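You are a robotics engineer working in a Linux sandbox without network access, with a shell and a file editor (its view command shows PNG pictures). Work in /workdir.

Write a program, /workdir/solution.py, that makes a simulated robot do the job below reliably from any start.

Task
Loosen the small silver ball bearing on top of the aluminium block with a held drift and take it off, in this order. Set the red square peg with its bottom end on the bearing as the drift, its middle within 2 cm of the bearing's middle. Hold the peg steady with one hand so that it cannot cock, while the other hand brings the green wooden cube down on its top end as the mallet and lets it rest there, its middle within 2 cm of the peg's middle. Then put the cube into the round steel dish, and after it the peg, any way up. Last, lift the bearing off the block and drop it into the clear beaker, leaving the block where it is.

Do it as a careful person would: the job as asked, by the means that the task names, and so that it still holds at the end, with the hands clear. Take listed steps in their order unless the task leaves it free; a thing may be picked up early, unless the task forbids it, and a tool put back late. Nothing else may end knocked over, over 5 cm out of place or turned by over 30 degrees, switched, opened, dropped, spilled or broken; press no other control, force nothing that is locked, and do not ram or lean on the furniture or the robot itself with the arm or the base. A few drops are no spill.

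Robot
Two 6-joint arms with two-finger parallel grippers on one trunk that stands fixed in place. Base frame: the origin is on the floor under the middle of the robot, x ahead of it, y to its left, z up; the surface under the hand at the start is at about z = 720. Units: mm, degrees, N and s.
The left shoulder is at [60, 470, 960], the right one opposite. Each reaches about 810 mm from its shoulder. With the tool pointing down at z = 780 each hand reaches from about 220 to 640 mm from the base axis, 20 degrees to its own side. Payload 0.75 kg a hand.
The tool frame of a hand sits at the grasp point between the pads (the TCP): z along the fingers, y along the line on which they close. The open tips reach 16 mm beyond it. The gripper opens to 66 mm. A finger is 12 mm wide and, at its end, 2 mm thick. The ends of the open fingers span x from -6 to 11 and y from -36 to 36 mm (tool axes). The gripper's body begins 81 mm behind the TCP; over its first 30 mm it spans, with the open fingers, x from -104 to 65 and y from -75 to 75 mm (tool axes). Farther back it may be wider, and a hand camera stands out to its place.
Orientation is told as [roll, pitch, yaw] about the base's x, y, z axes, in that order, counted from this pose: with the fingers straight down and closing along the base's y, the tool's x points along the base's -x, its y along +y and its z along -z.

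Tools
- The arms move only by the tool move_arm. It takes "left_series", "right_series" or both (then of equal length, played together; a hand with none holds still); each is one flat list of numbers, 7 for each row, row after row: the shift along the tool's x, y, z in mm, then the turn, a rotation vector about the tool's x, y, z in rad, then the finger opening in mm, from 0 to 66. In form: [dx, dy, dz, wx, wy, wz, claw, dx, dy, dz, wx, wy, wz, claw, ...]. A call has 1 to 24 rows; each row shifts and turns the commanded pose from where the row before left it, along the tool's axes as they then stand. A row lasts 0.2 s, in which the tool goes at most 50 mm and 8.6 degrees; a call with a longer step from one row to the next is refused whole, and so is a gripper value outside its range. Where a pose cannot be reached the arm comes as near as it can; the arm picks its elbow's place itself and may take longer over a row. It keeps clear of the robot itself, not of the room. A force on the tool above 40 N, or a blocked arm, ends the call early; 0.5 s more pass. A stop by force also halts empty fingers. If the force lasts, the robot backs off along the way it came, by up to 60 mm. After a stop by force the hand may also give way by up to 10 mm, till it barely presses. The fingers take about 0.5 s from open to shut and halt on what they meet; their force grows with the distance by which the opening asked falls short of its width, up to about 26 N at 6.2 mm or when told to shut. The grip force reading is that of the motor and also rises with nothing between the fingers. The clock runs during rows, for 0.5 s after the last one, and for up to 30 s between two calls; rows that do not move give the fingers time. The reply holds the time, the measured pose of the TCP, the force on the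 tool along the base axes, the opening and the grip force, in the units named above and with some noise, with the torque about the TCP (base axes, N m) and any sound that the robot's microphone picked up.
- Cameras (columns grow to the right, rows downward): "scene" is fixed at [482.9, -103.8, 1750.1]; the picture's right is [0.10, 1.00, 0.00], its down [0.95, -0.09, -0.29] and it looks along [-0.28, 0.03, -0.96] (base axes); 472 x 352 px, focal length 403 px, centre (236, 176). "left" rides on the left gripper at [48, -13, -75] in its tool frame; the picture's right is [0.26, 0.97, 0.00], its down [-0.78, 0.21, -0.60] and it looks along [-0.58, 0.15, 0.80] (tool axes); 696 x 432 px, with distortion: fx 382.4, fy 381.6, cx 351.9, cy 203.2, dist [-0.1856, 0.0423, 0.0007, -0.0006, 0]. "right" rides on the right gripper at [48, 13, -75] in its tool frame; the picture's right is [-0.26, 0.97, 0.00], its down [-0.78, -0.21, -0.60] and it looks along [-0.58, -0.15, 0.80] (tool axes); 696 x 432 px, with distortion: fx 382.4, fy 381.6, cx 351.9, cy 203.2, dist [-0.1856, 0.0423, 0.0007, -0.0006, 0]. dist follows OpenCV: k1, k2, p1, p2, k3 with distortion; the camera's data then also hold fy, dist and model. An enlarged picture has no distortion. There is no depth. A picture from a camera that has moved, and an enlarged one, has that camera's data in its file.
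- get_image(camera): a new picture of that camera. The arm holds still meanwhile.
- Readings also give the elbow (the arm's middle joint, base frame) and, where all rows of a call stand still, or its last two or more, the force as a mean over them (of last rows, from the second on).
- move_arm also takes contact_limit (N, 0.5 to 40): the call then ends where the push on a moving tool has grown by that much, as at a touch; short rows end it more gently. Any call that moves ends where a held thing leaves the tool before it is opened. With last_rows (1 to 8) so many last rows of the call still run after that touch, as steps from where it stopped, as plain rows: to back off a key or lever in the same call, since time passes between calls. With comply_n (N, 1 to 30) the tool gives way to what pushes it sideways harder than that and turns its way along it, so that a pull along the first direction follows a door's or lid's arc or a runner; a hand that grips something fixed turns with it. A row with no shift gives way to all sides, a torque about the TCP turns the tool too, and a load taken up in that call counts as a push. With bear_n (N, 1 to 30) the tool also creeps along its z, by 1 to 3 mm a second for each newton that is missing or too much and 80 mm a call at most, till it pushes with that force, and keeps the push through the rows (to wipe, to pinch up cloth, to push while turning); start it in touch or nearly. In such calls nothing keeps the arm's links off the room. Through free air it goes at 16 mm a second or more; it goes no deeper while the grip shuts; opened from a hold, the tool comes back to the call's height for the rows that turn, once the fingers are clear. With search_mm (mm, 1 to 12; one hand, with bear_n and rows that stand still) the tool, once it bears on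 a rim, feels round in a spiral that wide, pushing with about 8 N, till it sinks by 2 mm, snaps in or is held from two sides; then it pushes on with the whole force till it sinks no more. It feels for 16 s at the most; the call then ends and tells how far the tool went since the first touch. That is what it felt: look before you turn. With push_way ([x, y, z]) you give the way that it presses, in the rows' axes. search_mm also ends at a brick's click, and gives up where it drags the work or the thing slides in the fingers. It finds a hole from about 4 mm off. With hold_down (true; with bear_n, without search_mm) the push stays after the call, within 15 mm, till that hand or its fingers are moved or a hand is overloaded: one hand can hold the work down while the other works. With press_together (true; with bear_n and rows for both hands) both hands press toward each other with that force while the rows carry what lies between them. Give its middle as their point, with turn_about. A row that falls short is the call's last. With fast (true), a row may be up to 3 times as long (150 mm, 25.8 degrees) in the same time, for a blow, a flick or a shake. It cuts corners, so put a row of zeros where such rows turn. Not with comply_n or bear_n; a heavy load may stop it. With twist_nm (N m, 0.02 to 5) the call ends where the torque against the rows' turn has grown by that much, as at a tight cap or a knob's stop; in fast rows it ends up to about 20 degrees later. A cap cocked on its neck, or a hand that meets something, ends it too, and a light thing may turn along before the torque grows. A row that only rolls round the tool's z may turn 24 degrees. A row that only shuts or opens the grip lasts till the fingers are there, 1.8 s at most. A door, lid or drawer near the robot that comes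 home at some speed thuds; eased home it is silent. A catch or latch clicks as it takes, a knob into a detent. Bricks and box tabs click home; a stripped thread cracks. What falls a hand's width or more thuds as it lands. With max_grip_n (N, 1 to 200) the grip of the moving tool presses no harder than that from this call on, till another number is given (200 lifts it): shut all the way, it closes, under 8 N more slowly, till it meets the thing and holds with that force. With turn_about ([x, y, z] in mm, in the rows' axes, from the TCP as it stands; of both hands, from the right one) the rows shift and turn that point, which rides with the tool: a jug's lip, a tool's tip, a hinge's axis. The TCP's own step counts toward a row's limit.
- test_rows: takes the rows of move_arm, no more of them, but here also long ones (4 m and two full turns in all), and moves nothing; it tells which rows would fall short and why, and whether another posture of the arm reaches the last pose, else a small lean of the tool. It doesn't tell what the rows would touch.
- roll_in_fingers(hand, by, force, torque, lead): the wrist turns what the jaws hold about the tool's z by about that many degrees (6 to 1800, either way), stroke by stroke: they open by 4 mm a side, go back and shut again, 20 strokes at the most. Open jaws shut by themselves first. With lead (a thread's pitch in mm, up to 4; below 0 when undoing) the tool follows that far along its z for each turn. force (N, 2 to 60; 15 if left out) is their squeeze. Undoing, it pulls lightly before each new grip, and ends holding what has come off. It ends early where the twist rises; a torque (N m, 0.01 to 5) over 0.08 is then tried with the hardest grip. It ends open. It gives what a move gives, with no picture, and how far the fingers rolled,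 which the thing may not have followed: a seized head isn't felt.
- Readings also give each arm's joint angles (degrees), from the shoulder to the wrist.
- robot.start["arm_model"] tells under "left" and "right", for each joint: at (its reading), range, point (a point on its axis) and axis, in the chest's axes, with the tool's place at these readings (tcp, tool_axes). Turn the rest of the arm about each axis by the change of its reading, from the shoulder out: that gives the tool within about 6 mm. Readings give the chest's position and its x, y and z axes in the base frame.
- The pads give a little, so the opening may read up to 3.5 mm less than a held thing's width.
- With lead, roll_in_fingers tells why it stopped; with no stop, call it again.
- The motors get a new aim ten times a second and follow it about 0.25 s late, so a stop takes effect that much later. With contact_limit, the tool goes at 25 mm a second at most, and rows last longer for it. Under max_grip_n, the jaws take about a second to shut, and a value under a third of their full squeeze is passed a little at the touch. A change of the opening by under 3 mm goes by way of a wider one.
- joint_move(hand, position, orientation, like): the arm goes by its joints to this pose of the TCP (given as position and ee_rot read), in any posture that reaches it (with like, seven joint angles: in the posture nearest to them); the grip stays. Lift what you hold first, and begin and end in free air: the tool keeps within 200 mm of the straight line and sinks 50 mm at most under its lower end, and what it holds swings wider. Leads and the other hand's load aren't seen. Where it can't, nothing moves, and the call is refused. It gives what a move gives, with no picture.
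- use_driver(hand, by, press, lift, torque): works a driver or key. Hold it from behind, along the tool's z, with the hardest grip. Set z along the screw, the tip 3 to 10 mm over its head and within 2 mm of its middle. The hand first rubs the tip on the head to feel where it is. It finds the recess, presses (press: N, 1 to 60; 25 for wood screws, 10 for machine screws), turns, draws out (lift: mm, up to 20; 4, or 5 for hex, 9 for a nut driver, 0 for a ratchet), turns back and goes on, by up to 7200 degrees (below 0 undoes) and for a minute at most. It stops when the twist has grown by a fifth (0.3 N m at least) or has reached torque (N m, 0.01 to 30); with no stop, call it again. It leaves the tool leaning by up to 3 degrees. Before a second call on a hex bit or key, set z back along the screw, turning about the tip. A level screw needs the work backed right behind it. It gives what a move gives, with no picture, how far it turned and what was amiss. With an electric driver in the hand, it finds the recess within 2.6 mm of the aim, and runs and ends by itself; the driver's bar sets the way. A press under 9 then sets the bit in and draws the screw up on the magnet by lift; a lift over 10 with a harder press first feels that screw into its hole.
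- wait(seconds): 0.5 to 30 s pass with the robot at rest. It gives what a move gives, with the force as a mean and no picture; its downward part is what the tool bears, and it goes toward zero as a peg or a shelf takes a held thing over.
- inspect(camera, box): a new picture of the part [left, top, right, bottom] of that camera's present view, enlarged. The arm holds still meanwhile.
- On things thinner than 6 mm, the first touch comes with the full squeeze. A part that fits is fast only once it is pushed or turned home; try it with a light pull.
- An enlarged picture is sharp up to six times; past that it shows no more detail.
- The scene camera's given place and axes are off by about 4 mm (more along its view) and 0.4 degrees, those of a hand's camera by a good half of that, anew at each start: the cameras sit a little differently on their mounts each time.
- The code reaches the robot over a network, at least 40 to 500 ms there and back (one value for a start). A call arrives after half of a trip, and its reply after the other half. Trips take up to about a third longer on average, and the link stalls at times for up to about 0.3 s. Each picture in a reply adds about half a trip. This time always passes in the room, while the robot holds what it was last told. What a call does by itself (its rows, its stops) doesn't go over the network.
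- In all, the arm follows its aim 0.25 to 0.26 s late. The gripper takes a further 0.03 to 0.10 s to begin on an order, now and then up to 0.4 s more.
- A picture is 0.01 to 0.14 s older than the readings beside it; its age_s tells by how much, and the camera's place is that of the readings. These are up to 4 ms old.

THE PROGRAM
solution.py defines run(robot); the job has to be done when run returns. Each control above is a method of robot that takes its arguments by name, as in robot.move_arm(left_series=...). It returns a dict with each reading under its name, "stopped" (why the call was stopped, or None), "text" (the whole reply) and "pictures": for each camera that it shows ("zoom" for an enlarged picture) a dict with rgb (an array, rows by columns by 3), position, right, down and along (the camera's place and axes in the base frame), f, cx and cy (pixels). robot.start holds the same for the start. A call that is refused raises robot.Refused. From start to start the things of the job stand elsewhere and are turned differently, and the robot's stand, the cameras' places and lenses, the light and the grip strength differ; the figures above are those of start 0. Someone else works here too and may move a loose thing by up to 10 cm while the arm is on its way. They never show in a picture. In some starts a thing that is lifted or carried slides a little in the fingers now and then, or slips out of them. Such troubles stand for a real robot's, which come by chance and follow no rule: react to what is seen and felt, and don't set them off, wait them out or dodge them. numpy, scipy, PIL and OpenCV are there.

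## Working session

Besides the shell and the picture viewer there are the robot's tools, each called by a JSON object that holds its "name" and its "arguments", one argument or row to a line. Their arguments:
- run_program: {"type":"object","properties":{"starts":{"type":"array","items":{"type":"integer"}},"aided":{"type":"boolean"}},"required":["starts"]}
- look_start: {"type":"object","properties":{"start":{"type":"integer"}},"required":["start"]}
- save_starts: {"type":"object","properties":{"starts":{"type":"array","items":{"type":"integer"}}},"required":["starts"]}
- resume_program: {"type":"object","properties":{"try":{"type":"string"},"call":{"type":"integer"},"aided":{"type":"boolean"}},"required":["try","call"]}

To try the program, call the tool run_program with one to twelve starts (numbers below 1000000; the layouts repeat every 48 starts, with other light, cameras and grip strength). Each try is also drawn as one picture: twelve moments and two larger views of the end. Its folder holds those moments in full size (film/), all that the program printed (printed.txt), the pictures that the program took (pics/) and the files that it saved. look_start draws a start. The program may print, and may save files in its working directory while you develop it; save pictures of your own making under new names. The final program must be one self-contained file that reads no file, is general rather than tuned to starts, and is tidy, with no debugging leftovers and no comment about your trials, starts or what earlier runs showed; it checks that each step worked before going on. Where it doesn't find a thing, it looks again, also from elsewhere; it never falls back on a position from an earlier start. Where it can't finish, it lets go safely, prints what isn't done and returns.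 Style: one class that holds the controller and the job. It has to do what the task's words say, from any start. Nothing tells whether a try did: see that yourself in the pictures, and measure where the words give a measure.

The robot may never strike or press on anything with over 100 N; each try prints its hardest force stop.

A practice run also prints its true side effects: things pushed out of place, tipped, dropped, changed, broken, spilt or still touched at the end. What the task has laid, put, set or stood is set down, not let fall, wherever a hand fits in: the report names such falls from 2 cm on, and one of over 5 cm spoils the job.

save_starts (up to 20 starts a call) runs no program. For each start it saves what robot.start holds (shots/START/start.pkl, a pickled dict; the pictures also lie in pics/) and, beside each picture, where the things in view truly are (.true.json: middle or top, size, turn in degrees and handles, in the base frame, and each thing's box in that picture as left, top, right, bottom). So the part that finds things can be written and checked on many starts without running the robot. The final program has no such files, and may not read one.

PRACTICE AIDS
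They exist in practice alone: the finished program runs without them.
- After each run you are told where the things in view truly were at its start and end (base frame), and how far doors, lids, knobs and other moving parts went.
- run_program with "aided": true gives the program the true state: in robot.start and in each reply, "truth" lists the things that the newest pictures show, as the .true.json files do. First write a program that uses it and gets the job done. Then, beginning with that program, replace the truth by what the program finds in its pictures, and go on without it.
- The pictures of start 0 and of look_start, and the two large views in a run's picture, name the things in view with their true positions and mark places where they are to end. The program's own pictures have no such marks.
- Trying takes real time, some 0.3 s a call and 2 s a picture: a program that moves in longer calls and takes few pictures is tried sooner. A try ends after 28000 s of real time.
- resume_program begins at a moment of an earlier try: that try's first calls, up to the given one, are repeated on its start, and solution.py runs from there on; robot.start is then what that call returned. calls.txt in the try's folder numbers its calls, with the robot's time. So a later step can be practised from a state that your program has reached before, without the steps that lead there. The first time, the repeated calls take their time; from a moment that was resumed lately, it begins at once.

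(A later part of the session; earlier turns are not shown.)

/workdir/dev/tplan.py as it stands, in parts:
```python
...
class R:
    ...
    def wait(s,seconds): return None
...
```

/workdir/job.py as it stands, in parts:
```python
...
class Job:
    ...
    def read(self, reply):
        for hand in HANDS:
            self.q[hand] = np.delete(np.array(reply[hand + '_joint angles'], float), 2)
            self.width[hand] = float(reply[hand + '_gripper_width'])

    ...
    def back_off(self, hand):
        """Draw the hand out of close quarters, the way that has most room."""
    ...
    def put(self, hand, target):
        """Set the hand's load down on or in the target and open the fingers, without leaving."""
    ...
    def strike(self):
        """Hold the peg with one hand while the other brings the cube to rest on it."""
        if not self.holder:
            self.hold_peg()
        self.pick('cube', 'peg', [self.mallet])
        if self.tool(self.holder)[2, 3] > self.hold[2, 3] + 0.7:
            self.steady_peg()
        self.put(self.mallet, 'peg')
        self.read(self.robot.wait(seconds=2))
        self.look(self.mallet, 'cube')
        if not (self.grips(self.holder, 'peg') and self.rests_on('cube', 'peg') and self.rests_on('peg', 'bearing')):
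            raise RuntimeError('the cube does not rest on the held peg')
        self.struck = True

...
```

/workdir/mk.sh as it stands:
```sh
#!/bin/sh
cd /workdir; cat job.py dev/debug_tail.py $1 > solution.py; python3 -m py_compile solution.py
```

View /workdir/runs/014_start98/film.png

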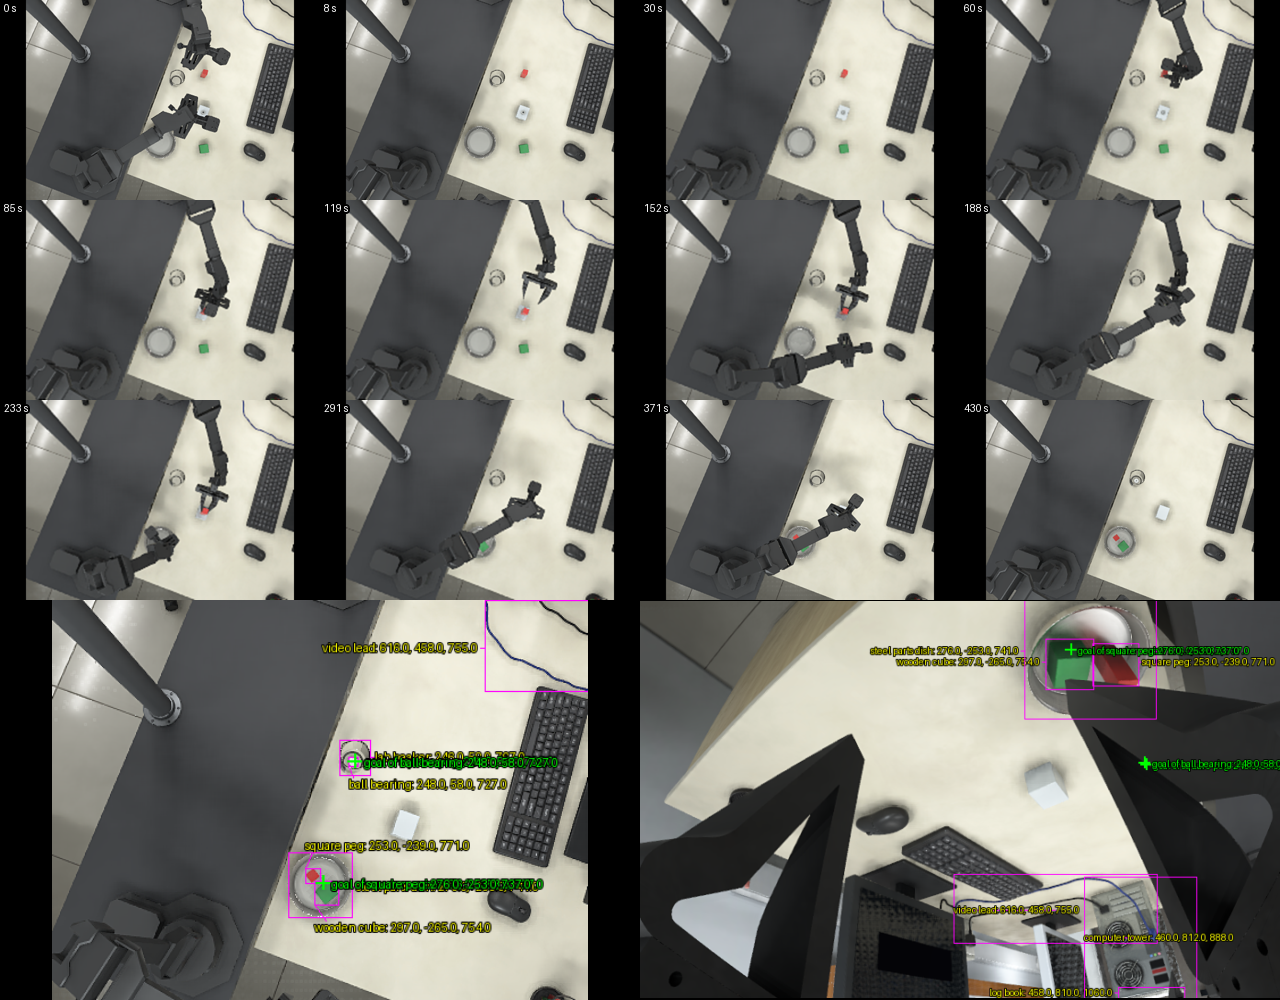

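```bash
cd /workdir; head -80 runs/014_start98/printed.txt | cut -c1-170; cat dev/plan_all.txt
```

```text
[4 5s] find scene dish [ 269.9 -258.1  741. ] 2 pics 0.78
[6 5s] find scene beaker [243.2  54.4 767.5] 2 pics 0.84
[8 5s] find scene block [415.3 -54.6 743. ] 2 pics 0.77
[10 5s] find scene peg [358.7 127.4 757.5] 2 pics 0.81
[12 5s] find scene cube [ 478.3 -214.8  740. ] 2 pics 0.84
[13 5s] find scene bearing [415.1 -55.  769.5] 1 pics 0.85
[14 5s] look l  | fing 0.70/0, cube 0.78/4, peg 0.85/3, bloc 0.73/1 |  pe[-3 -5  1] be[-4 -5  1] cu[-5 -6  0] 
[15 5s] look r  | fing 0.90/2, cube 0.86/3, peg 0.82/4, bloc 0.69/1 |  pe[-3 -4  1] be[-4 -4  1] cu[-5 -5  0] 
[15 5s] GRASP left peg [363.9 127.8 773.3] tilt 30 q [  40.   51.   71.   20.   81. -139.]
[19 45s] look l peg | fing 0.92/0, peg 0.88/2, bloc 0.67/1, bear 0.80/0, beak! 0.36/2 |  pe[-2 -3  1] be[-4 -3  1] cu[-4 -4  0] 
[22 52s] look l peg | fing 0.80/0, peg 0.88/0, beak! 0.39/1 |  pe[-2 -3  1] be[-4 -3  1] cu[-4 -4  0] 
[24 56s] look l peg | fing 0.86/0, peg 0.86/2, beak 0.67/1 |  pe[-2 -4  1] be[-4 -3  1] cu[-4 -4  0] 
[25 60s]   width 23.4 force 32.7
[27 63s] look l  | peg 0.80/7 |  pe[-2 -3  1]t1 be[-4 -3  1] cu[-5 -4  0] grip [ 6.6 -0.  19.8][-148.2]
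[27 63s] PUT left peg bearing
[31 74s] look l bearing | peg 0.86/0, bear 0.75/1, bloc 0.74/1 |  pe[-4 -3  0]t15 be[-4 -3  1] cu[-5 -4  0] grip [ 6.6 -0.  20.5][-148.3]
[33 80s] look l bearing | peg 0.84/0 |  pe[-4 -4  0]t1 be[-4 -3  1] cu[-5 -4  0] grip [ 6.5  0.  20.7][-148.2]
[37 90s]   lower 3 [ 0.2  0.9  0.6  0.   0.2 -0.1] [-12.0, 13.8, -2.2]
[38 90s] look l  | peg 0.84/0 |  pe[-3 -3  0]t1 be[-4 -3  1] cu[-5 -4  0] grip [ 6.4  0.  20.7][-148.1]
[40 93s] look l peg | fing 0.91/0, peg 0.88/1 |  pe[-4 -3  1] be[-4 -3  1] cu[-5 -4  0] 
[40 93s]   off [ 0.8  0.6 41.1] {'peg': ([421.0, -50.0, 810.0], 0), 'bearing': ([420.0, -50.0, 769.0], 0)}
[44 104s] GRASP left peg [417.  -39.9 806.5] tilt -60 q [43. 50. 82. 92. 39. 63.]
[49 119s] look l peg | fing 0.95/1, peg 0.88/2, bloc 0.65/0 |  pe[-4 -3  1] be[-4 -3  1] cu[-5 -4  0] 
[52 125s] look l peg | fing 0.94/2, peg 0.88/1, bloc 0.63/0 |  pe[-4 -3  1] be[-4 -3  1] cu[-5 -4  0] 
[54 129s] look l peg | fing 0.94/2, peg 0.84/1, bloc! 0.60/0 |  pe[-4 -3  1] be[-4 -3  1] cu[-5 -4  0] 
[55 132s]   width 23.1 force 32.4
[57 134s] look l peg | peg 0.78/1 |  pe[-4 -3  1] be[-4 -3  1] cu[-5 -4  0] 
[57 134s] GRASP right cube [ 481.  -212.   747.2] tilt 5 q [32. 43. 88.  1. 46.  6.]
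[61 144s] look r cube | fing 0.95/0, cube 0.86/8 |  pe[ 0 -2  0] be[ 0 -2  1] cu[-1 -2  0] 
[63 148s] look r cube | fing 0.95/0, cube 0.85/1 |  pe[ 0 -2  0] be[ 0 -2  1] cu[-1 -2  0] 
[65 152s] look r cube | fing 0.94/0, cube 0.83/1 |  pe[ 1 -2  0] be[ 1 -2  1] cu[-1 -2  0] 
[66 155s]   width 38.9 force 32.6
[68 159s] look r  | cube 0.73/0 |  pe[ 2 -2  0] be[ 1 -2  1] cu[-1 -2  1] grip [3.2 0.1 9.5][-175.3]
[68 159s] PUT right cube peg
[71 164s] look r peg | cube 0.85/0, peg 0.88/1 |  pe[ 2 -2  0] be[ 1 -2  1] cu[ 1 -2  1]t1 grip [2.9 0.1 9.6][-174.4]
[73 168s] look r peg | cube 0.86/0 |  pe[ 2 -2  0] be[ 1 -2  1] cu[ 1 -3  0]t1 grip [2.8 0.1 9.6][-174.2]
[74 172s]   reach 1 [ 0.3 -0.1  2. ]
[76 176s]   lower 2 [ 0.5  1.2  4.2  0.6 -0.4  0.2] [-1.7, -2.1, -1.8]
[77 176s] look r  | cube 0.86/15 |  pe[ 2 -2  1] be[ 1 -2  1] cu[ 1 -2  2] grip [ 3.9  0.2 13.3][-173.3]
[79 179s] look r cube | fing 0.64/0, cube 0.89/0 |  pe[ 2 -2  0] be[ 1 -2  1] cu[ 1 -2  0] 
[79 179s]   off [ 0.3 -1.  57.6] {'peg': ([418.0, -50.0, 811.0], 0), 'cube': ([419.0, -51.0, 868.0], 0)}
[81 183s] look r cube | fing 0.65/0, cube 0.89/0 |  pe[ 2 -2  0] be[ 1 -2  1] cu[ 1 -2  0] 
[81 183s] GRASP right cube [420.7 -51.7 884.4] tilt 5 q [ 48.  43.  59.   2.  77. -10.]
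[84 190s] look r cube | fing 0.68/0, cube 0.89/0 |  pe[ 2 -2  0] be[ 1 -2  1] cu[ 1 -2  0] 
[85 193s]   width 38.8 force 32.5
[87 196s] look r  | cube 0.84/1 |  pe[ 2 -2  0] be[ 1 -2  1] cu[ 1 -2  1] grip [ 3.1  0.1 16.3][-174.7]
[87 196s] PUT right cube dish
[91 207s] look r dish | cube 0.75/1, dish 0.80/0, bloc 0.70/5 |  pe[ 2 -2  0] be[ 1 -2  1] cu[ 1 -3  2]t1 grip [ 3.3  0.2 16.4][-175.7]
[93 212s] look r dish | cube 0.74/0, dish 0.80/0 |  pe[ 2 -2  0] be[ 1 -2  1] cu[ 2 -3  2]t1 grip [ 3.3  0.2 16.4][-176.]
[96 218s]   reach 3 [0.2 0.1 0.4]
[99 225s]   lower 3 [ 0.6 -0.8  1.2 -0.1 -0.  -0.1] [-1.9, -3.3, 3.2]
[100 225s] look r  | cube 0.79/0 |  pe[ 2 -2  0] be[ 1 -2  1] cu[ 2 -3  2]t1 grip [ 3.   0.2 16.5][-175.2]
[102 233s] look r cube | fing 0.91/0, cube 0.82/1 |  pe[ 2 -2 -1] be[ 1 -2  1] cu[ 1 -3  0] 
[102 233s]   off [ 22.1 -13.   13.1] {'cube': ([297.0, -265.0, 754.0], 0), 'dish': ([276.0, -253.0, 741.0], 0)}
[108 248s] look l peg | fing 0.95/1, peg 0.84/2, bloc! 0.59/0 |  pe[ 0 -2  1] be[ 1 -2  0] cu[ 1 -3  0] 
[113 265s] GRASP right peg [418.5 -50.5 826.9] tilt 5 q [ 47.  47.  61.   4.  71. -42.]
[117 276s] look r peg | fing 0.88/1, peg 0.78/2 |  pe[ 0 -2  1] be[ 1 -2  1] cu[ 1 -3  0] 
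[120 280s] look r peg | fing 0.94/0, peg 0.83/1 |  pe[ 0 -2  1] be[ 1 -2  0] cu[ 1 -3  0] 
[122 284s] look r peg | fing 0.95/0, peg 0.83/0 |  pe[ 0 -2  1] be[ 1 -2  0] cu[ 1 -3  0] 
[123 288s]   width 22.9 force 33.4
[125 291s] look r  | peg 0.74/1 |  pe[ 0 -2  0] be[ 1 -2  0] cu[ 1 -3  0] grip [ 2.7 -0.  15.3][-175.]
[125 291s] PUT right peg dish
[129 300s] look r dish | peg 0.81/1, dish 0.85/0, bloc 0.77/2, bear 0.83/1 |  pe[ 1 -2  1] be[ 1 -2  0] cu[ 1 -3  0] grip [ 2.4 -0.  15.6][-174.5]
[131 306s] look r dish | peg 0.75/0, dish 0.76/0 |  pe[ 2 -1  0]t1 be[ 1 -2  0] cu[ 1 -3  0] grip [ 2.2 -0.1 15.9][-174.2]
[136 317s]   lower 4 [-0.   1.1 -0.4  0.2 -0.2 -0.1] [0.3, 1.2, 7.1]
[137 317s] look r  | peg 0.71/0 |  pe[ 1 -1  1]t1 be[ 1 -2  0] cu[ 1 -3  0] grip [ 2.  -0.2 16.1][-174.1]
[139 325s] look r peg | fing 0.85/0, peg 0.56/5 |  pe[ 1 -1  0] be[ 1 -2  0] cu[ 1 -3  0] 
[139 325s]   off [-22.6  14.9  30.4] {'peg': ([253.0, -239.0, 771.0], 0), 'dish': ([276.0, -253.0, 741.0], 0)}
[143 334s] GRASP right bearing [420.2 -51.2 784.1] tilt 10 q [ 47.  48.  70.   7.  57. -29.]
[147 371s] look r bearing | fing 0.92/2, bear 0.86/0, bloc 0.78/0 |  pe[ 1 -1  0] be[ 1 -2  0] cu[ 1 -3  0] 
[150 376s] look r bearing | fing 0.93/0, bear 0.81/0, bloc 0.80/0 |  pe[ 1 -1  0] be[ 1 -2  0] cu[ 1 -3  0] 
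[152 380s] look r bearing | fing 0.94/0, bear 0.89/1, bloc 0.81/0 |  pe[ 1 -1  0] be[ 1 -2  0] cu[ 1 -3  0] 
[155 388s]   lower 3 [-0.2  0.8  0.8  0.  -0.2 -0.2] [3.4, 3.9, -2.1]
[156 390s]   width 20.0 force 32.7
[158 393s] look r  |  |  pe[ 1 -1  0] be[ 1 -3  0] cu[ 1 -3  0] grip [ 4.3  0.  15.4][-170.]
[158 393s] PUT right bearing beaker
[161 400s] look r beaker | beak 0.67/0 |  pe[ 1 -1  0] be[ 1 -4  0]t1 cu[ 1 -3  0] grip [ 4.3  0.  15.4][-170.]
[163 404s] look r beaker | beak 0.73/1 |  pe[ 1 -1  0] be[ 1 -4  0] cu[ 1 -3  0] grip [ 4.3  0.  15.4][-170.]
[166 411s]   reach 1 [ 0.5 -0.7  2. ]
[167 413s]   off [  1.3  -0.4 -40.2] {'bearing': ([246.0, 61.0, 835.0], 0), 'beaker': ([246.0, 59.0, 767.0], 0)}
0 pe:l45/47/0.0 >bea:l45/64/0.2 pe:l-60/30/0.3 cu:r5/22/0.0 >peg:r5/16/0.0 cu:r5/26/0.0 >dis:r5/10/0.0 pe:r5/41/0.0 >dis:r5/17/0.0 be:r5/64/0.0 >bea:r-0/7/0.0 d6 6.9m 44 78s [57. 36.] 
1 pe:l30/44/0.1 >bea:l30/38/0.0 pe:l-65/17/0.4 cu:r25/38/0.0 >peg:r25/21/0.0 cu:r25/19/0.0 >dis:r25/11/0.0 pe:r25/40/0.0 >dis:r25/17/0.0 be:l20/26/0.2 >bea:l-0/7/0.0 d6 7.3m 45 52s [52. 46.] 
2 pe:l30/44/0.0 >bea:l30/96/0.0 pe:l-60/30/0.2 cu:r10/51/0.0 >peg:r10/16/0.0 cu:r10/20/0.0 >dis:r10/9/0.0 pe:r5/41/0.0 >dis:r5/17/0.0 be:r5/77/0.0 >bea:r10/7/0.0 d-0 6.9m 44 87s [59. 38.] 
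3 pe:r5/24/0.0 >bea:r5/107/0.0 pe:l-65/17/0.9 cu:r10/34/0.0 >peg:r10/20/0.0 cu:r10/19/0.0 >dis:r10/9/0.0 pe:r5/41/0.0 >dis:r5/17/0.0 be:r5/77/0.0 >bea:r0/7/0.0 d6 6.6m 44 82s [60. 31.] 
4 pe:r35/41/1.0 >bea:r35/99/0.0 pe:l-60/30/0.2 cu:r10/51/0.0 >peg:r10/16/0.0 cu:r10/20/0.0 >dis:r10/9/0.0 pe:r5/41/0.0 >dis:r5/17/0.0 be:l25/68/0.1 >bea:l-0/7/0.0 d6 6.8m 44 63s [53. 28.] 
5 pe:r10/23/0.0 >bea:r10/67/0.0 pe:l-65/17/0.6 cu:r10/28/0.0 >peg:r10/20/0.0 cu:r10/24/0.0 >dis:r10/10/0.1 pe:r5/41/0.0 >dis:r5/17/0.0 be:l25/54/0.1 >bea:l-0/7/0.0 d6 7.2m 44 61s [59. 32.] 
6 pe:l20/35/0.0 >bea:l20/107/0.0 pe:l-60/30/0.2 cu:r20/49/0.0 >peg:r20/16/0.0 cu:r20/19/0.0 >dis:r20/10/0.0 pe:r15/40/0.0 >dis:r15/17/0.0 be:l15/74/0.0 >bea:l0/7/0.0 d6 6.7m 44 57s [58. 43.] 
7 cu:r0/25/0.2 >tab:r0/49/0.0 pe:l25/44/0.0 >bea:l25/99/0.0 pe:l-60/30/0.1 cu:r5/53/0.0 >peg:r5/16/0.0 cu:r5/26/0.0 >dis:r5/10/0.0 pe:r5/41/0.0 >dis:r5/17/0.0 be:l15/74/0.1 >bea:l0/7/0.0 d6 8.2m 52 69s [59. 37.] 
8 pe:r20/33/0.1 >bea:r20/110/0.0 pe:l65/25/0.2 cu:r25/42/0.0 >peg:r25/15/0.0 cu:r25/15/0.0 >dis:r25/11/0.0 pe:r5/41/0.0 >dis:r5/17/0.0 be:l15/74/0.1 >bea:l0/7/0.0 d6 7.2m 44 64s [59. 35.] 
9 pe:l35/38/0.0 >bea:l35/57/0.1 pe:l-60/15/0.2 cu:r10/51/0.0 >peg:r10/16/0.0 cu:r10/20/0.0 >dis:r10/9/0.0 pe:r5/41/0.0 >dis:r5/14/0.0 be:l25/31/0.1 >bea:l-0/7/0.0 d6 7.2m 45 61s [56. 37.] 
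10 pe:l40/41/0.2 >bea:l40/79/0.1 pe:l-65/17/0.5 cu:r15/49/0.0 >peg:r15/21/0.0 cu:r15/19/0.0 >dis:r15/10/0.0 pe:r15/40/0.0 >dis:r15/17/0.0 be:l30/64/0.4 >bea:l-0/6/0.0 d6 7.3m 44 52s [56. 31.] 
11 pe:l30/4/0.2 >bea:l30/110/0.6 pe:l-65/17/0.8 cu:r20/46/0.1 >peg:r20/19/0.0 cu:r20/19/0.0 >dis:r20/10/0.0 pe:r15/40/0.0 >dis:r15/17/0.0 be:l30/65/0.4 >bea:l0/6/0.0 d6 7.3m 44 45s [50. 29.] 
12 pe:l30/44/0.0 >bea:l30/52/0.0 pe:l-60/30/0.5 cu:r10/25/0.0 >peg:r10/16/0.0 cu:r10/20/0.0 >dis:r10/9/0.0 pe:r5/41/0.0 >dis:r5/17/0.0 be:r10/63/0.0 >bea:r10/7/0.0 d0 7.1m 44 71s [53. 34.] 
13 pe:l25/22/0.0 >bea:l25/103/0.0 pe:l-60/30/0.3 cu:r25/48/0.0 >peg:r25/16/0.0 cu:r25/19/0.0 >dis:r25/11/0.0 pe:r30/39/0.0 >dis:r30/17/0.0 be:l20/72/0.2 >bea:l0/7/0.0 d6 7.2m 44 51s [58. 36.] 
14 pe:l30/43/0.0 >bea:l30/85/0.0 pe:l-60/30/0.3 cu:r25/48/0.0 >peg:r25/16/0.0 cu:r25/19/0.0 >dis:r25/11/0.0 pe:r25/40/0.0 >dis:r25/17/0.0 be:l20/68/0.2 >bea:l0/7/0.0 d6 7.0m 44 52s [59. 34.] 
15 cu:r5/48/0.0 >tab:r5/56/0.0 pe:r5/18/0.0 >bea:r5/108/0.0 pe:l-60/30/0.2 cu:r15/50/0.0 >peg:r15/16/0.0 cu:r15/17/0.0 >dis:r15/10/0.0 pe:r5/41/0.0 >dis:r5/17/0.0 be:l25/68/0.1 >bea:l0/7/0.0 d6 8.1m 54 60s [52. 37.] 
16 pe:l20/44/0.0 >bea:l20/112/0.0 pe:l-60/30/0.2 cu:r20/21/0.0 >peg:r20/16/0.0 cu:r20/19/0.0 >dis:r20/10/0.0 pe:r15/40/0.0 >dis:r15/17/0.0 be:l15/74/0.0 >bea:l-0/7/0.0 d6 6.6m 44 59s [58. 38.] 
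17 pe:r20/43/0.0 >bea:r20/112/0.0 pe:l-60/30/0.3 cu:r15/48/0.0 >peg:r15/16/0.0 cu:r15/20/0.0 >dis:r15/10/0.0 pe:r15/40/0.0 >dis:r15/17/0.0 be:l30/65/0.4 >bea:l-0/6/0.0 d6 6.9m 44 51s [56. 33.] 
18 pe:l35/45/1.0 >bea:l35/82/0.3 pe:l-65/17/0.5 cu:r15/50/0.0 >peg:r15/20/0.0 cu:r15/19/0.0 >dis:r15/10/0.0 pe:r15/40/0.0 >dis:r15/17/0.0 be:l30/65/0.4 >bea:l-0/6/0.0 d6 7.3m 45 48s [55. 22.] 
19 pe:r30/38/0.3 >bea:r30/44/0.0 pe:l-60/30/0.3 cu:r5/53/0.0 >peg:r5/16/0.0 cu:r5/26/0.0 >dis:r5/10/0.0 pe:r0/41/0.0 >dis:r0/17/0.0 be:r5/59/0.0 >bea:r-0/7/0.0 d6 6.6m 44 86s [56. 35.] 
20 pe:l25/44/0.1 >bea:l25/100/0.0 pe:l-60/30/0.3 cu:r25/26/0.0 >peg:r25/16/0.0 cu:r25/19/0.0 >dis:r25/11/0.0 pe:r30/39/0.0 >dis:r30/17/0.0 be:l20/72/0.2 >bea:l-0/7/0.0 d6 7.3m 44 55s [58. 36.] 
```

```bash
cd /workdir && python3 - <<'E'
s=open('job.py').read()
s=s.replace("""        self.put(self.mallet, 'peg')
        self.read(self.robot.wait(seconds=2))
""","""        self.put(self.mallet, 'peg')
        self.back_off(self.mallet)
        self.read(self.robot.wait(seconds=2))
""")
open('job.py','w').write(s)
E
./mk.sh
```

```text
(no output)
```

{"name": "run_program", "arguments": {
  "starts": [97,99,100,105,107,129],
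  "aided": true
}}

```text
start 97: the program ran to its end; ended at 756 s after 450 calls; force stops 0; side effects: none; picture: runs/015_start97/film.png
truly, at the start (base frame, mm): square peg middle [529.0, 158.0, 757.0], turned -50.0 degrees; ball bearing middle [470.0, 0.0, 769.0], turned -90.0 degrees; wooden cube middle [573.0, -292.0, 740.0], turned 77.0 degrees; steel parts dish middle [308.0, -146.0, 741.0], turned -101.0 degrees; lab beaker middle [349.0, 30.0, 767.0], turned -145.0 degrees; aluminium block middle [470.0, 0.0, 743.0], turned -90.0 degrees
truly, at the end (base frame, mm): square peg middle [287.0, -134.0, 771.0], turned 149.0 degrees; ball bearing middle [353.0, 32.0, 727.0], turned 127.0 degrees; wooden cube middle [330.0, -157.0, 754.0], turned 60.0 degrees; steel parts dish middle [308.0, -146.0, 741.0], turned -101.0 degrees; lab beaker middle [349.0, 30.0, 767.0], turned -145.0 degrees; log book middle [508.0, 860.0, 1060.0], turned -88.0 degrees; video lead middle [666.0, 508.0, 755.0]
 1559, in run
    try: j.run()
         ~~~~~^^
  File "solution.py", line 1480, in run
    self.work()
    ~~~~~~~~~^^
  File "solution.py", line 1436, in work
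    self.survey()
    ~~~~~~~~~~~^^
  File "solution.py", line 866, in survey
    self.search(name)
    ~~~~~~~~~~~^^^^^^
  File "solution.py", line 854, in search
    self.travel(hand, lookout(hand, y))
    ~~~~~~~~~~~^^^^^^^^^^^^^^^^^^^^^^^^
  File "solution.py", line 1257, in travel
    self.move(hand, self.route(hand, goal), 24 if self.load[hand] else 36)
    ~~~~~~~~~^^^^^^^^^^^^^^^^^^^^^^^^^^^^^^^^^^^^^^^^^^^^^^^^^^^^^^^^^^^^^
  File "solution.py", line 1199, in move
    way = self.follow(hand, path, pace)
  File "solution.py", line 1194, in follow
    self.send(hand, commands, [self.opening[hand]] * len(commands))
    ~~~~~~~~~^^^^^^^^^^^^^^^^^^^^^^^^^^^^^^^^^^^^^^^^^^^^^^^^^^^^^^
  File "solution.py", line 1159, in send
    reply = self.robot.move_arm(**{hand + '_series': [value for row, _ in batch for value in row]})
  File "solution.py", line 1507, in g
    if s.n>LIMIT: raise KeyboardInterrupt('call limit')
                  ^^^^^^^^^^^^^^^^^^^^^^^^^^^^^^^^^^^^^
KeyboardInterrupt: call limit
Traceback (most recent call last):
  File "solution.py", line 1559, in run
    try: j.run()
         ~~~~~^^
  File "solution.py", line 1480, in run
    self.work()
    ~~~~~~~~~^^
  File "solution.py", line 1436, in work
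    self.survey()
    ~~~~~~~~~~~^^
  File "solution.py", line 866, in survey
    self.search(name)
    ~~~~~~~~~~~^^^^^^
  File "solution.py", line 854, in search
    self.travel(hand, lookout(hand, y))
    ~~~~~~~~~~~^^^^^^^^^^^^^^^^^^^^^^^^
  File "solution.py", line 1257, in travel
    self.move(hand, self.route(hand, goal), 24 if self.load[hand] else 36)
    ~~~~~~~~~^^^^^^^^^^^^^^^^^^^^^^^^^^^^^^^^^^^^^^^^^^^^^^^^^^^^^^^^^^^^^
  File "solution.py", line 1199, in move
    way = self.follow(hand, path, pace)
  File "solution.py", line 1194, in follow
    self.send(hand, commands, [self.opening[hand]] * len(commands))
    ~~~~~~~~~^^^^^^^^^^^^^^^^^^^^^^^^^^^^^^^^^^^^^^^^^^^^^^^^^^^^^^
  File "solution.py", line 1159, in send
    reply = self.robot.move_arm(**{hand + '_series': [value for row, _ in batch for value in row]})
  File "solution.py", line 1507, in g
    if s.n>LIMIT: raise KeyboardInterrupt('call limit')
                  ^^^^^^^^^^^^^^^^^^^^^^^^^^^^^^^^^^^^^
KeyboardInterrupt: call limit

cpu 223 offsets [-0.   0.1 -0.1  1.2 -1.2 -0.3] [-0.2  0.   0.2 -0.1 -0.2  2.3]

start 99: the program ran to its end; ended at 105 s after 46 calls; force stops 0; side effects: peg small is still touched; picture: runs/015_start99/film.png
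truly, at the start (base frame, mm): square peg middle [394.0, -60.0, 757.0], turned -44.0 degrees; ball bearing middle [470.0, -100.0, 769.0], turned -90.0 degrees; wooden cube middle [500.0, -338.0, 740.0], turned -133.0 degrees; steel parts dish middle [353.0, -372.0, 741.0], turned 140.0 degrees; lab beaker middle [288.0, -47.0, 767.0], turned -69.0 degrees; aluminium block middle [470.0, -100.0, 743.0], turned -90.0 degrees
truly, at the end (base frame, mm): square peg middle [471.0, -102.0, 810.0], turned -80.0 degrees; ball bearing middle [473.0, -98.0, 769.0], turned -90.0 degrees; wooden cube middle [500.0, -338.0, 740.0], turned -133.0 degrees; steel parts dish middle [353.0, -372.0, 741.0], turned 140.0 degrees; lab beaker middle [288.0, -47.0, 767.0], turned -69.0 degrees; aluminium block middle [470.0, -100.0, 743.0], turned -90.0 degrees; computer mouse middle [770.0, -190.0, 739.0], turned -98.0 degrees; computer tower middle [510.0, 762.0, 888.0], turned -90.0 degrees; keyboard middle [750.0, 140.0, 733.0], turned -87.0 degrees; video lead middle [666.0, 408.0, 755.0]
 0.83
[13 5s] find scene bearing [467.7 -95.9 769.5] 1 pics 0.82
[14 5s] look l  | fing 0.74/1, cube 0.81/3, peg 0.87/1, dish! 0.46/4, bloc 0.78/2 |  pe[-1  3  1] be[-1  4  1] cu[-1  5  0] 
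[15 5s] look r  | fing 0.86/1, cube 0.87/2, peg 0.85/4, bloc 0.78/1 |  pe[-1  3  1] be[-1  3  1] cu[-1  4  0] 
[15 5s] GRASP right peg [391.8 -56.1 773.8] tilt 5 q [ 49.  49.  70.   4.  62. -90.]
[19 46s] look r peg | fing 0.89/0, peg 0.87/2 |  pe[-2  3  1] be[-2  3  1] cu[-1  4  0] 
[22 52s] look r peg | fing 0.94/0, peg 0.83/1 |  pe[-2  3  1] be[-2  3  1] cu[-1  4  0] 
[24 57s] look r peg | fing 0.94/0, peg 0.76/1 |  pe[-2  3  1] be[-2  3  1] cu[-1  4  0] 
[26 60s] look r peg | fing 0.94/0, peg 0.85/0 |  pe[-2  3  1] be[-2  3  1] cu[-1  4  0] 
[28 64s] look r peg | fing 0.94/0, peg 0.88/0 |  pe[-2  3  1] be[-2  3  1] cu[-1  4  0] 
[29 67s]   width 22.9 force 33.2
[31 71s] look r  | peg! 0.33/7, peg! 0.40/2 |  pe[-4  5 35]t1 be[-2  3  1] cu[-1  4  0] grip [ 2.5  0.  15.4][-175.1]
[31 71s] PUT right peg bearing
[34 77s] look r bearing | peg! 0.35/8, peg! 0.40/3, bear 0.83/0, bloc 0.77/1 |  pe[-2  6 34]t1 be[-2  3  1] cu[-1  4  0] grip [ 2.5  0.  15.4][-175.1]
[36 84s] look r bearing | peg! 0.34/7, peg! 0.39/2, bear! 0.14/5, bear! 0.13/1 |  pe[-2  7 34] be[-5  1  1] cu[-1  4  0] grip [ 2.5  0.  15.4][-175.1]
Setback: the peg sits wrongly in the fingers.
[37 87s] PUT right peg table
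Setback: the right hand cannot bring the peg to the table.
[38 89s] PUT right peg table
Setback: the right hand cannot bring the peg to the table.
[39 91s] PUT right peg table
Setback: the right hand cannot bring the peg to the table.
[40 93s] PUT right peg table
Setback: the right hand cannot bring the peg to the table.
[41 95s] PUT right peg table
Setback: the right hand cannot bring the peg to the table.
[42 97s] PUT right peg table
Setback: the right hand cannot bring the peg to the table.
[43 99s] PUT right peg table
Setback: the right hand cannot bring the peg to the table.
[44 101s] PUT right peg table
Setback: the right hand cannot bring the peg to the table.
[45 103s] PUT right peg table
Setback: the right hand cannot bring the peg to the table.
[46 105s] PUT right peg table
The hands are not clear: the right hand cannot bring the peg to the table.
Not done: striking the held peg on the bearing with the cube; putting the cube into the dish; putting the peg into the dish; putting the bearing into the beaker
cpu 35 offsets [ 0.1 -0.2 -0.2 -1.6 -0.5 -2.4] [-0.3  0.1 -0.   2.2 -0.1  0.2]

start 100: the program ran to its end; ended at 463 s after 187 calls; force stops 0; side effects: none; picture: runs/015_start100/film.png
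truly, at the start (base frame, mm): square peg middle [466.0, 81.0, 757.0], turned -43.0 degrees; ball bearing middle [420.0, -50.0, 769.0], turned -90.0 degrees; wooden cube middle [474.0, -332.0, 740.0], turned -23.0 degrees; steel parts dish middle [296.0, -232.0, 741.0], turned -105.0 degrees; lab beaker middle [283.0, 204.0, 767.0], turned -114.0 degrees; aluminium block middle [420.0, -50.0, 743.0], turned -90.0 degrees; keyboard middle [700.0, 190.0, 733.0], turned -87.0 degrees; video lead middle [616.0, 457.0, 755.0]
truly, at the end (base frame, mm): square peg middle [276.0, -218.0, 771.0], turned -30.0 degrees; ball bearing middle [283.0, 202.0, 727.0], turned -90.0 degrees; wooden cube middle [319.0, -243.0, 754.0], turned 60.0 degrees; steel parts dish middle [296.0, -232.0, 741.0], turned -105.0 degrees; lab beaker middle [283.0, 204.0, 767.0], turned -114.0 degrees; log book middle [458.0, 810.0, 1060.0], turned -88.0 degrees; video lead middle [616.0, 457.0, 755.0]; computer tower middle [460.0, 812.0, 888.0], turned -90.0 degrees
] cu[ 0 -2  0] 
[118 296s] GRASP right peg [419.9 -51.1 826.9] tilt 5 q [ 48.  45.  65.   4.  65. -47.]
[122 308s] look r peg | fing 0.90/0, peg 0.89/1 |  pe[-1 -2  1] be[-1 -2  0] cu[ 0 -2  0] 
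[125 314s] look r peg | fing 0.92/1, peg 0.84/0 |  pe[-1 -2  1] be[-1 -2  0] cu[ 0 -2  0] 
[127 318s] look r peg | fing 0.95/0, peg 0.79/0 |  pe[-1 -2  1] be[-1 -2  0] cu[ 0 -2  0] 
[128 322s]   width 23.0 force 32.6
[130 325s] look r  | peg 0.82/1 |  pe[-1 -2  0]t1 be[-1 -2  0] cu[ 0 -2  0] grip [ 2.2 -0.  17. ][-175.3]
[130 325s] PUT right peg dish
[134 334s] look r dish | peg 0.81/1, dish 0.83/0, bloc 0.81/2, bear 0.80/0 |  pe[ 0 -2  0] be[-1 -2  0] cu[ 0 -2  0] grip [ 1.9 -0.1 17.3][-174.6]
[136 341s] look r dish | peg 0.78/0 |  pe[-1 -1  0]t1 be[-1 -2  0] cu[ 0 -2  0] grip [ 1.7 -0.1 17.5][-174.4]
[141 353s]   lower 4 [ 1.2  1.1 -0.6  0.3 -0.4 -0.1] [-3.2, -3.7, 4.9]
[142 353s] look r  | peg 0.74/0 |  pe[ 0  0 -1]t1 be[-1 -2  0] cu[ 0 -2  0] grip [ 1.6 -0.2 17.6][-174.3]
[144 358s] look r peg | fing 0.89/0, peg 0.77/1 |  pe[-1 -1  0] be[-1 -2  0] cu[ 0 -2  0] 
[144 358s]   off [-20.2  14.2  30.4] {'peg': ([276.0, -218.0, 771.0], 0), 'dish': ([296.0, -232.0, 741.0], 0)}
[148 367s] GRASP left bearing [418.  -49.4 784.8] tilt 25 q [55. 53. 62.  3. 41. -6.]
[152 394s] look l bearing | fing 0.87/4, bear 0.75/1, bloc 0.77/0 |  pe[-1 -1  0] be[-1 -2  0] cu[ 0 -2  0] 
[155 400s] look l bearing | fing 0.91/0, bear 0.75/1, bloc 0.78/0 |  pe[-1 -1  0] be[-1 -1  0] cu[ 0 -2  0] 
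[157 405s] look l bearing | fing 0.93/0, bear 0.74/1 |  pe[-1 -1  0] be[-1 -1  0] cu[ 0 -2  0] 
[161 414s]   lower 4 [ 0.5 -1.3 -0.2 -0.4 -0.2  0. ] [2.2, -2.9, -0.2]
[162 417s]   width 21.0 force 33.0
[164 420s] look l  | cube! 0.36/1 |  pe[-1 -1  0] be[-1 -1  1] cu[ 0 -2  0] grip [ 4.5  0.  13.9][-154.7]
[164 420s] PUT left bearing beaker
[168 429s] look l beaker | beak 0.71/1, bloc! 0.57/3 |  pe[-1 -1  0] be[1 0 2]t25 cu[ 0 -1  0] grip [ 4.5  0.  13.9][-154.6]
[170 434s] look l beaker | beak 0.68/0, bloc 0.70/2 |  pe[-1 -1  0] be[ 0 -1  1]t25 cu[ 0 -1  0] grip [ 4.5  0.  13.9][-154.6]
[174 444s]   off [ -0.9   0.6 -40. ] {'bearing': ([281.0, 204.0, 833.0], 25), 'beaker': ([283.0, 204.0, 767.0], 0)}
[186 457s] look l  | fing 0.63/0, bloc 0.65/1 |  pe[-1 -1  0] be[ 0 -1  0] cu[ 0 -1  0] 
[187 457s] look r  | fing 0.87/1, cube 0.68/2, dish 0.65/0, bloc 0.76/2 |  pe[-1 -1  0] be[ 0 -1  0] cu[-1 -1  0] 
The job is done.
cpu 112 offsets [ 0.1 -0.  -0.   0.6 -1.2 -2.2] [-0.1  0.   0.3 -0.7  0.9  2.8]

start 105: the program ran to its end; ended at 462 s after 193 calls; force stops 0; side effects: none; picture: runs/015_start105/film.png
truly, at the start (base frame, mm): square peg middle [493.0, 209.0, 757.0], turned 29.0 degrees; ball bearing middle [420.0, -50.0, 769.0], turned -90.0 degrees; wooden cube middle [479.0, -346.0, 740.0], turned -108.0 degrees; steel parts dish middle [260.0, -84.0, 741.0], turned 95.0 degrees; lab beaker middle [341.0, 96.0, 767.0], turned 86.0 degrees; aluminium block middle [420.0, -50.0, 743.0], turned -90.0 degrees
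truly, at the end (base frame, mm): square peg middle [286.0, -85.0, 771.0], turned -90.0 degrees; ball bearing middle [339.0, 100.0, 727.0], turned -90.0 degrees; wooden cube middle [238.0, -83.0, 754.0], turned 180.0 degrees; steel parts dish middle [260.0, -84.0, 741.0], turned 95.0 degrees; lab beaker middle [341.0, 96.0, 767.0], turned 86.0 degrees; log book middle [458.0, 810.0, 1060.0], turned -88.0 degrees; video lead middle [616.0, 458.0, 755.0]; computer tower middle [460.0, 812.0, 888.0], turned -90.0 degrees
[1 0 1] cu[2 0 0] 
[126 310s] GRASP right peg [422.9 -47.2 826.7] tilt 5 q [ 49.  46.  63.   1.  66. -11.]
[130 324s] glance cube 0.70/2, peg 0.80/9, dish! 0.35/5, dish 0.66/0, bloc 0.64/3, beak 0.72/2
[131 324s] look r peg | fing 0.89/0, peg 0.91/1, bloc 0.81/0 |  pe[1 1 0] be[1 0 0] cu[2 0 0] 
[134 329s] look r peg | fing 0.92/1, peg 0.91/1, bloc 0.81/0 |  pe[1 1 0] be[1 0 0] cu[2 0 0] 
[137 335s] look r peg | fing 0.93/1, peg 0.91/0 |  pe[1 1 0] be[1 0 0] cu[2 0 0] 
[138 339s]   width 22.8 force 25.5
[140 342s] look r  | peg 0.89/0 |  pe[1 1 0] be[1 0 0] cu[2 0 0] grip [ 3.1  0.  18.1][-175.]
[140 342s] PUT right peg dish
[143 349s] look r dish | peg 0.87/0, dish 0.57/4, cube 0.85/7 |  pe[0 0 0]t15 be[1 0 0] cu[1 1 0] grip [ 3.2  0.  18.1][-175.1]
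[145 354s] look r dish | peg 0.86/0, dish 0.81/0 |  pe[1 1 0] be[1 0 0] cu[1 1 0] grip [ 3.1  0.  18.2][-174.9]
[150 365s]   lower 4 [-0.9  0.9 -1.   0.1  0.   0.2] [4.0, 7.0, 3.1]
[151 365s] look r  | peg 0.78/0 |  pe[1 1 0] be[1 0 0] cu[1 1 0] grip [ 3.2  0.  18. ][-175.2]
[153 369s] look r peg | fing 0.92/1, peg 0.85/0, bloc 0.72/1, bear 0.78/2 |  pe[1 1 1] be[0 0 1] cu[1 0 0] 
[153 369s]   off [25.1  0.2 30.5] {'peg': ([286.0, -85.0, 771.0], 0), 'dish': ([260.0, -84.0, 741.0], 0)}
[158 384s] GRASP left bearing [419.  -46.6 784.8] tilt 25 q [ 53.  53.  62.   6.  42. -10.]
[162 408s] look l bearing | fing 0.89/0, bear 0.78/1, bloc 0.72/0 |  pe[1 1 1] be[1 0 0] cu[1 0 0] 
[165 414s] look l bearing | fing 0.89/1, bear 0.72/1, bloc 0.75/1 |  pe[1 1 1] be[1 0 0] cu[1 0 0] 
[167 418s] look l bearing | fing 0.92/1, bear 0.74/1, bloc 0.77/0 |  pe[1 1 1] be[1 0 0] cu[1 0 0] 
[169 423s]   lower 2 [-0.6 -0.4  3.8  0.1  0.2 -0.2] [-8.6, 11.2, -1.8]
[170 425s]   width 20.8 force 25.5
[172 429s] look l  |  |  pe[1 1 1] be[0 0 0] cu[1 0 0] grip [ 7.4  0.  18.4][-154.7]
[172 429s] PUT left bearing beaker
[175 434s] look l beaker | beak 0.83/1 |  pe[1 1 1] be[1 1 1]t30 cu[1 0 0] grip [ 7.4  0.  18.4][-154.7]
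[177 439s] look l beaker | beak 0.74/2, cube! 0.51/0 |  pe[1 1 1] be[1 1 0]t15 cu[1 0 0] grip [ 7.4  0.  18.4][-154.7]
[180 447s]   off [ -1.5   1.1 -40. ] {'bearing': ([341.0, 96.0, 828.0], 15), 'beaker': ([341.0, 96.0, 767.0], 0)}
[192 458s] look l  | fing 0.72/0, bloc 0.64/1, beak! 0.53/2 |  pe[1 1 1] be[ 2 -1  0] cu[1 0 0] 
[193 458s] look r  | fing 0.87/3, bloc! 0.43/2, beak! 0.45/1 |  pe[1 1 1] be[ 2 -1  0] cu[1 0 0] 
The job is done.
cpu 122 offsets [ 0.7 -0.   0.1 -1.5 -2.1  1.2] [ 0.1 -0.1  0.1  0.3 -0.8 -1. ]

start 107: the program ran to its end; ended at 378 s after 181 calls; force stops 0; side effects: none; picture: runs/015_start107/film.png
truly, at the start (base frame, mm): square peg middle [545.0, 82.0, 757.0], turned 135.0 degrees; ball bearing middle [470.0, -50.0, 769.0], turned -90.0 degrees; wooden cube middle [549.0, -220.0, 740.0], turned -132.0 degrees; steel parts dish middle [364.0, -296.0, 741.0], turned 40.0 degrees; lab beaker middle [447.0, 184.0, 767.0], turned -6.0 degrees; aluminium block middle [470.0, -50.0, 743.0], turned -90.0 degrees
truly, at the end (base frame, mm): square peg middle [545.0, 82.0, 757.0], turned 135.0 degrees; ball bearing middle [470.0, -50.0, 769.0], turned -90.0 degrees; wooden cube middle [549.0, -220.0, 740.0], turned -132.0 degrees; steel parts dish middle [364.0, -296.0, 741.0], turned 40.0 degrees; lab beaker middle [447.0, 184.0, 767.0], turned -6.0 degrees; log book middle [508.0, 810.0, 1060.0], turned -88.0 degrees; computer tower middle [510.0, 812.0, 888.0], turned -90.0 degrees; video lead middle [666.0, 457.0, 755.0]
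ng 0.94/0, bear! 0.21/11, peg 0.79/0, beak! 0.43/2, bear! 0.23/7 |  pe[-1  4  1] be[ -7   3 -45] cu[0 4 0] 
Setback: the right camera does not see the bearing in its place.
[136 272s] look l  | fing 0.74/0, cube 0.79/1, peg 0.72/1, dish! 0.40/1, bloc! 0.33/7, beak! 0.53/3 |  pe[-1  4  1] be[ -7   3 -45] cu[0 4 0] 
[137 272s] look r  | fing 0.91/0, cube 0.83/0, peg 0.84/2, dish! 0.54/2, bloc! 0.37/3, beak! 0.39/1 |  pe[-1  4  1] be[ -7   3 -45] cu[0 4 0] 
[137 272s] GRASP right bearing [462.6 -47.5 738.5] tilt 15 q [ 44.  53.  71.  10.  41. -22.]
[141 291s] look r bearing | fing 0.94/0, bear! 0.13/21, peg 0.83/0, bear! 0.25/19 |  pe[-1  4  1] be[ -7   3 -45] cu[0 4 0] 
[144 296s] look r bearing | fing 0.93/0, bear! 0.33/9, peg 0.80/1, beak! 0.41/2, bear! 0.35/7 |  pe[-1  4  1] be[ -7   3 -45] cu[0 4 0] 
Setback: the right camera does not see the bearing in its place.
[153 308s] look l  | fing 0.74/0, cube 0.81/0, peg 0.71/1, dish! 0.40/1, bloc! 0.32/7, beak! 0.52/3 |  pe[-1  4  1] be[ -7   3 -45] cu[0 4 0] 
[154 308s] look r  | fing 0.91/0, cube 0.84/0, peg 0.83/2, dish! 0.53/2, bloc! 0.36/3, beak! 0.40/1 |  pe[-1  4  1] be[ -7   3 -45] cu[0 4 0] 
[154 308s] GRASP right bearing [462.6 -47.4 738.5] tilt 15 q [ 44.  53.  71.  10.  41. -22.]
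[158 326s] look r bearing | fing 0.94/0, bear! 0.12/25, peg 0.82/0, bear! 0.23/18 |  pe[-1  4  1] be[ -7   3 -45] cu[0 4 0] 
[161 331s] look r bearing | fing 0.92/0, bear! 0.11/4, peg 0.85/1, bear! 0.30/23 |  pe[-1  4  1] be[ -7   3 -45] cu[0 4 0] 
Setback: the right camera does not see the bearing in its place.
[170 342s] look l  | fing 0.74/0, cube 0.79/1, peg 0.73/1, dish! 0.51/5, bloc! 0.33/7, beak! 0.52/3 |  pe[-1  4  1] be[ -7   3 -45] cu[0 4 0] 
[171 342s] look r  | fing 0.90/0, cube 0.83/0, peg 0.84/2, dish! 0.52/3, bloc! 0.38/3, beak! 0.38/0 |  pe[-1  4  1] be[ -7   3 -45] cu[0 4 0] 
[171 342s] GRASP right bearing [462.6 -47.4 738.5] tilt 15 q [ 44.  53.  71.  10.  41. -22.]
[175 362s] look r bearing | fing 0.93/0, bear! 0.09/12, peg 0.81/0, bear! 0.24/20 |  pe[0 4 1] be[ -7   3 -45] cu[0 4 0] 
[178 367s] look r bearing | fing 0.91/0, bear! 0.12/4, peg 0.86/1, bear! 0.31/24 |  pe[0 4 1] be[ -7   3 -45] cu[0 4 0] 
Setback: the right camera does not see the bearing in its place.
Not done: striking the held peg on the bearing with the cube; putting the cube into the dish; putting the peg into the dish; putting the bearing into the beaker
cpu 166 offsets [-0.8 -1.2 -1.  -2.   0.8 -0.8] [ 0.4  1.7 -2.3 -3.1  2.2  1.8]

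start 129: the program ran to its end; ended at 515 s after 232 calls; force stops 0; side effects: none; picture: runs/015_start129/film.png
truly, at the start (base frame, mm): square peg middle [613.0, 141.0, 757.0], turned 64.0 degrees; ball bearing middle [520.0, 50.0, 769.0], turned -90.0 degrees; wooden cube middle [572.0, -198.0, 740.0], turned -65.0 degrees; steel parts dish middle [347.0, -144.0, 741.0], turned 73.0 degrees; lab beaker middle [405.0, 164.0, 767.0], turned 135.0 degrees; aluminium block middle [520.0, 50.0, 743.0], turned -90.0 degrees
truly, at the end (base frame, mm): square peg middle [326.0, -132.0, 771.0], turned 60.0 degrees; ball bearing middle [400.0, 168.0, 727.0], turned -85.0 degrees; wooden cube middle [370.0, -154.0, 754.0], turned 150.0 degrees; steel parts dish middle [347.0, -144.0, 741.0], turned 73.0 degrees; lab beaker middle [405.0, 164.0, 767.0], turned 135.0 degrees
/1 |  pe[0 1 1] be[-2  2  0] cu[0 3 0] 
[166 366s] GRASP left peg [514.6  51.8 825.5] tilt 40 q [ 51.  45.  75. -46.  37.  73.]
[170 380s] look l peg | fing 0.83/0, peg 0.90/0 |  pe[0 1 1] be[-2  2  0] cu[0 3 0] 
[173 386s] look l peg | fing! 0.59/0, peg 0.89/0 |  pe[0 1 1] be[-2  2  0] cu[0 2 0] 
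[175 390s] look l peg | fing 0.73/0, peg 0.89/1 |  pe[0 1 1] be[-2  2  0] cu[0 2 0] 
[176 393s]   width 22.9 force 30.5
[178 397s] look l  | peg 0.83/0 |  pe[-1  1  0] be[-2  2  0] cu[0 2 0] grip [ 5.2 -0.  15.7][-140.5]
[178 397s] PUT left peg dish
[181 404s] look l dish | peg 0.80/0, dish 0.60/1, bloc 0.73/0, bear 0.62/1 |  pe[0 1 1] be[-2  2  0] cu[0 2 0] grip [ 5.4 -0.1 15.7][-140.6]
[183 409s] look l dish | peg 0.80/1, dish 0.74/0 |  pe[-1  1  0] be[-2  2  0] cu[0 2 0] grip [ 5.9 -0.2 15.3][-140.6]
[187 419s]   lower 3 [ 0.6 -1.8  2.7 -0.6 -0.2  0.2] [3.3, -8.9, -2.9]
[188 419s] look l  | peg 0.76/0 |  pe[-1  1  0]t1 be[-2  2  0] cu[0 2 0] grip [ 5.5 -0.2 15.5][-140.4]
[190 423s] look l peg | fing 0.94/1, peg 0.83/0 |  pe[0 1 0] be[-2  2  0] cu[0 2 0] 
[190 423s]   off [-22.3  11.8  30.4] {'peg': ([326.0, -132.0, 771.0], 0), 'dish': ([347.0, -144.0, 741.0], 0)}
[195 438s] GRASP left bearing [518.4  52.  784.7] tilt 20 q [42. 53. 60.  1. 47. -3.]
[199 456s] look l bearing | fing 0.95/1, bear 0.72/0, bloc 0.74/1 |  pe[0 1 0] be[-2  2  0] cu[0 2 0] 
[202 462s] look l bearing | fing 0.91/0, bear 0.67/0, bloc 0.74/0 |  pe[0 1 0] be[-2  2  0] cu[0 2 0] 
[203 466s]   reach 1 [ 0.6 -0.3  2.3]
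[204 466s] look l bearing | fing 0.91/0, bear 0.65/1 |  pe[0 1 0] be[-2  2  0] cu[0 3 0] 
[208 475s]   lower 4 [ 1.2 -0.4 -0.8 -0.3 -0.3  0.3] [8.7, -7.9, -0.8]
[209 478s]   width 20.4 force 29.6
[211 481s] look l  |  |  pe[0 1 0] be[-1  2  1] cu[0 3 0] grip [ 4.2  0.  13.3][-159.6]
[211 481s] PUT left bearing beaker
[214 487s] look l beaker | beak 0.72/1 |  pe[0 1 0] be[-1  1  1]t20 cu[0 2 0] grip [ 4.2  0.  13.3][-159.6]
[216 491s] look l beaker | beak 0.68/1 |  pe[0 1 0] be[-1  1  2]t21 cu[0 2 0] grip [ 4.2  0.  13.3][-159.6]
[219 498s]   off [ -0.9   0.3 -40. ] {'bearing': ([404.0, 166.0, 826.0], 21), 'beaker': ([405.0, 164.0, 767.0], 0)}
[231 510s] look l  | fing 0.76/0, cube 0.68/1, peg 0.63/1, bloc 0.75/1, beak! 0.54/1 |  pe[0 1 0] be[ 3 -2  0] cu[0 2 0] 
[232 510s] look r  | fing 0.93/0, cube 0.81/2, peg 0.78/2, bloc 0.80/1, beak! 0.55/1 |  pe[0 1 1] be[ 3 -2  0] cu[0 2 0] 
The job is done.
cpu 112 offsets [-0.3 -0.1  0.4  0.5  0.  -0.6] [ 0.1 -0.1  0.2  0.1  0.9 -4.1]
```

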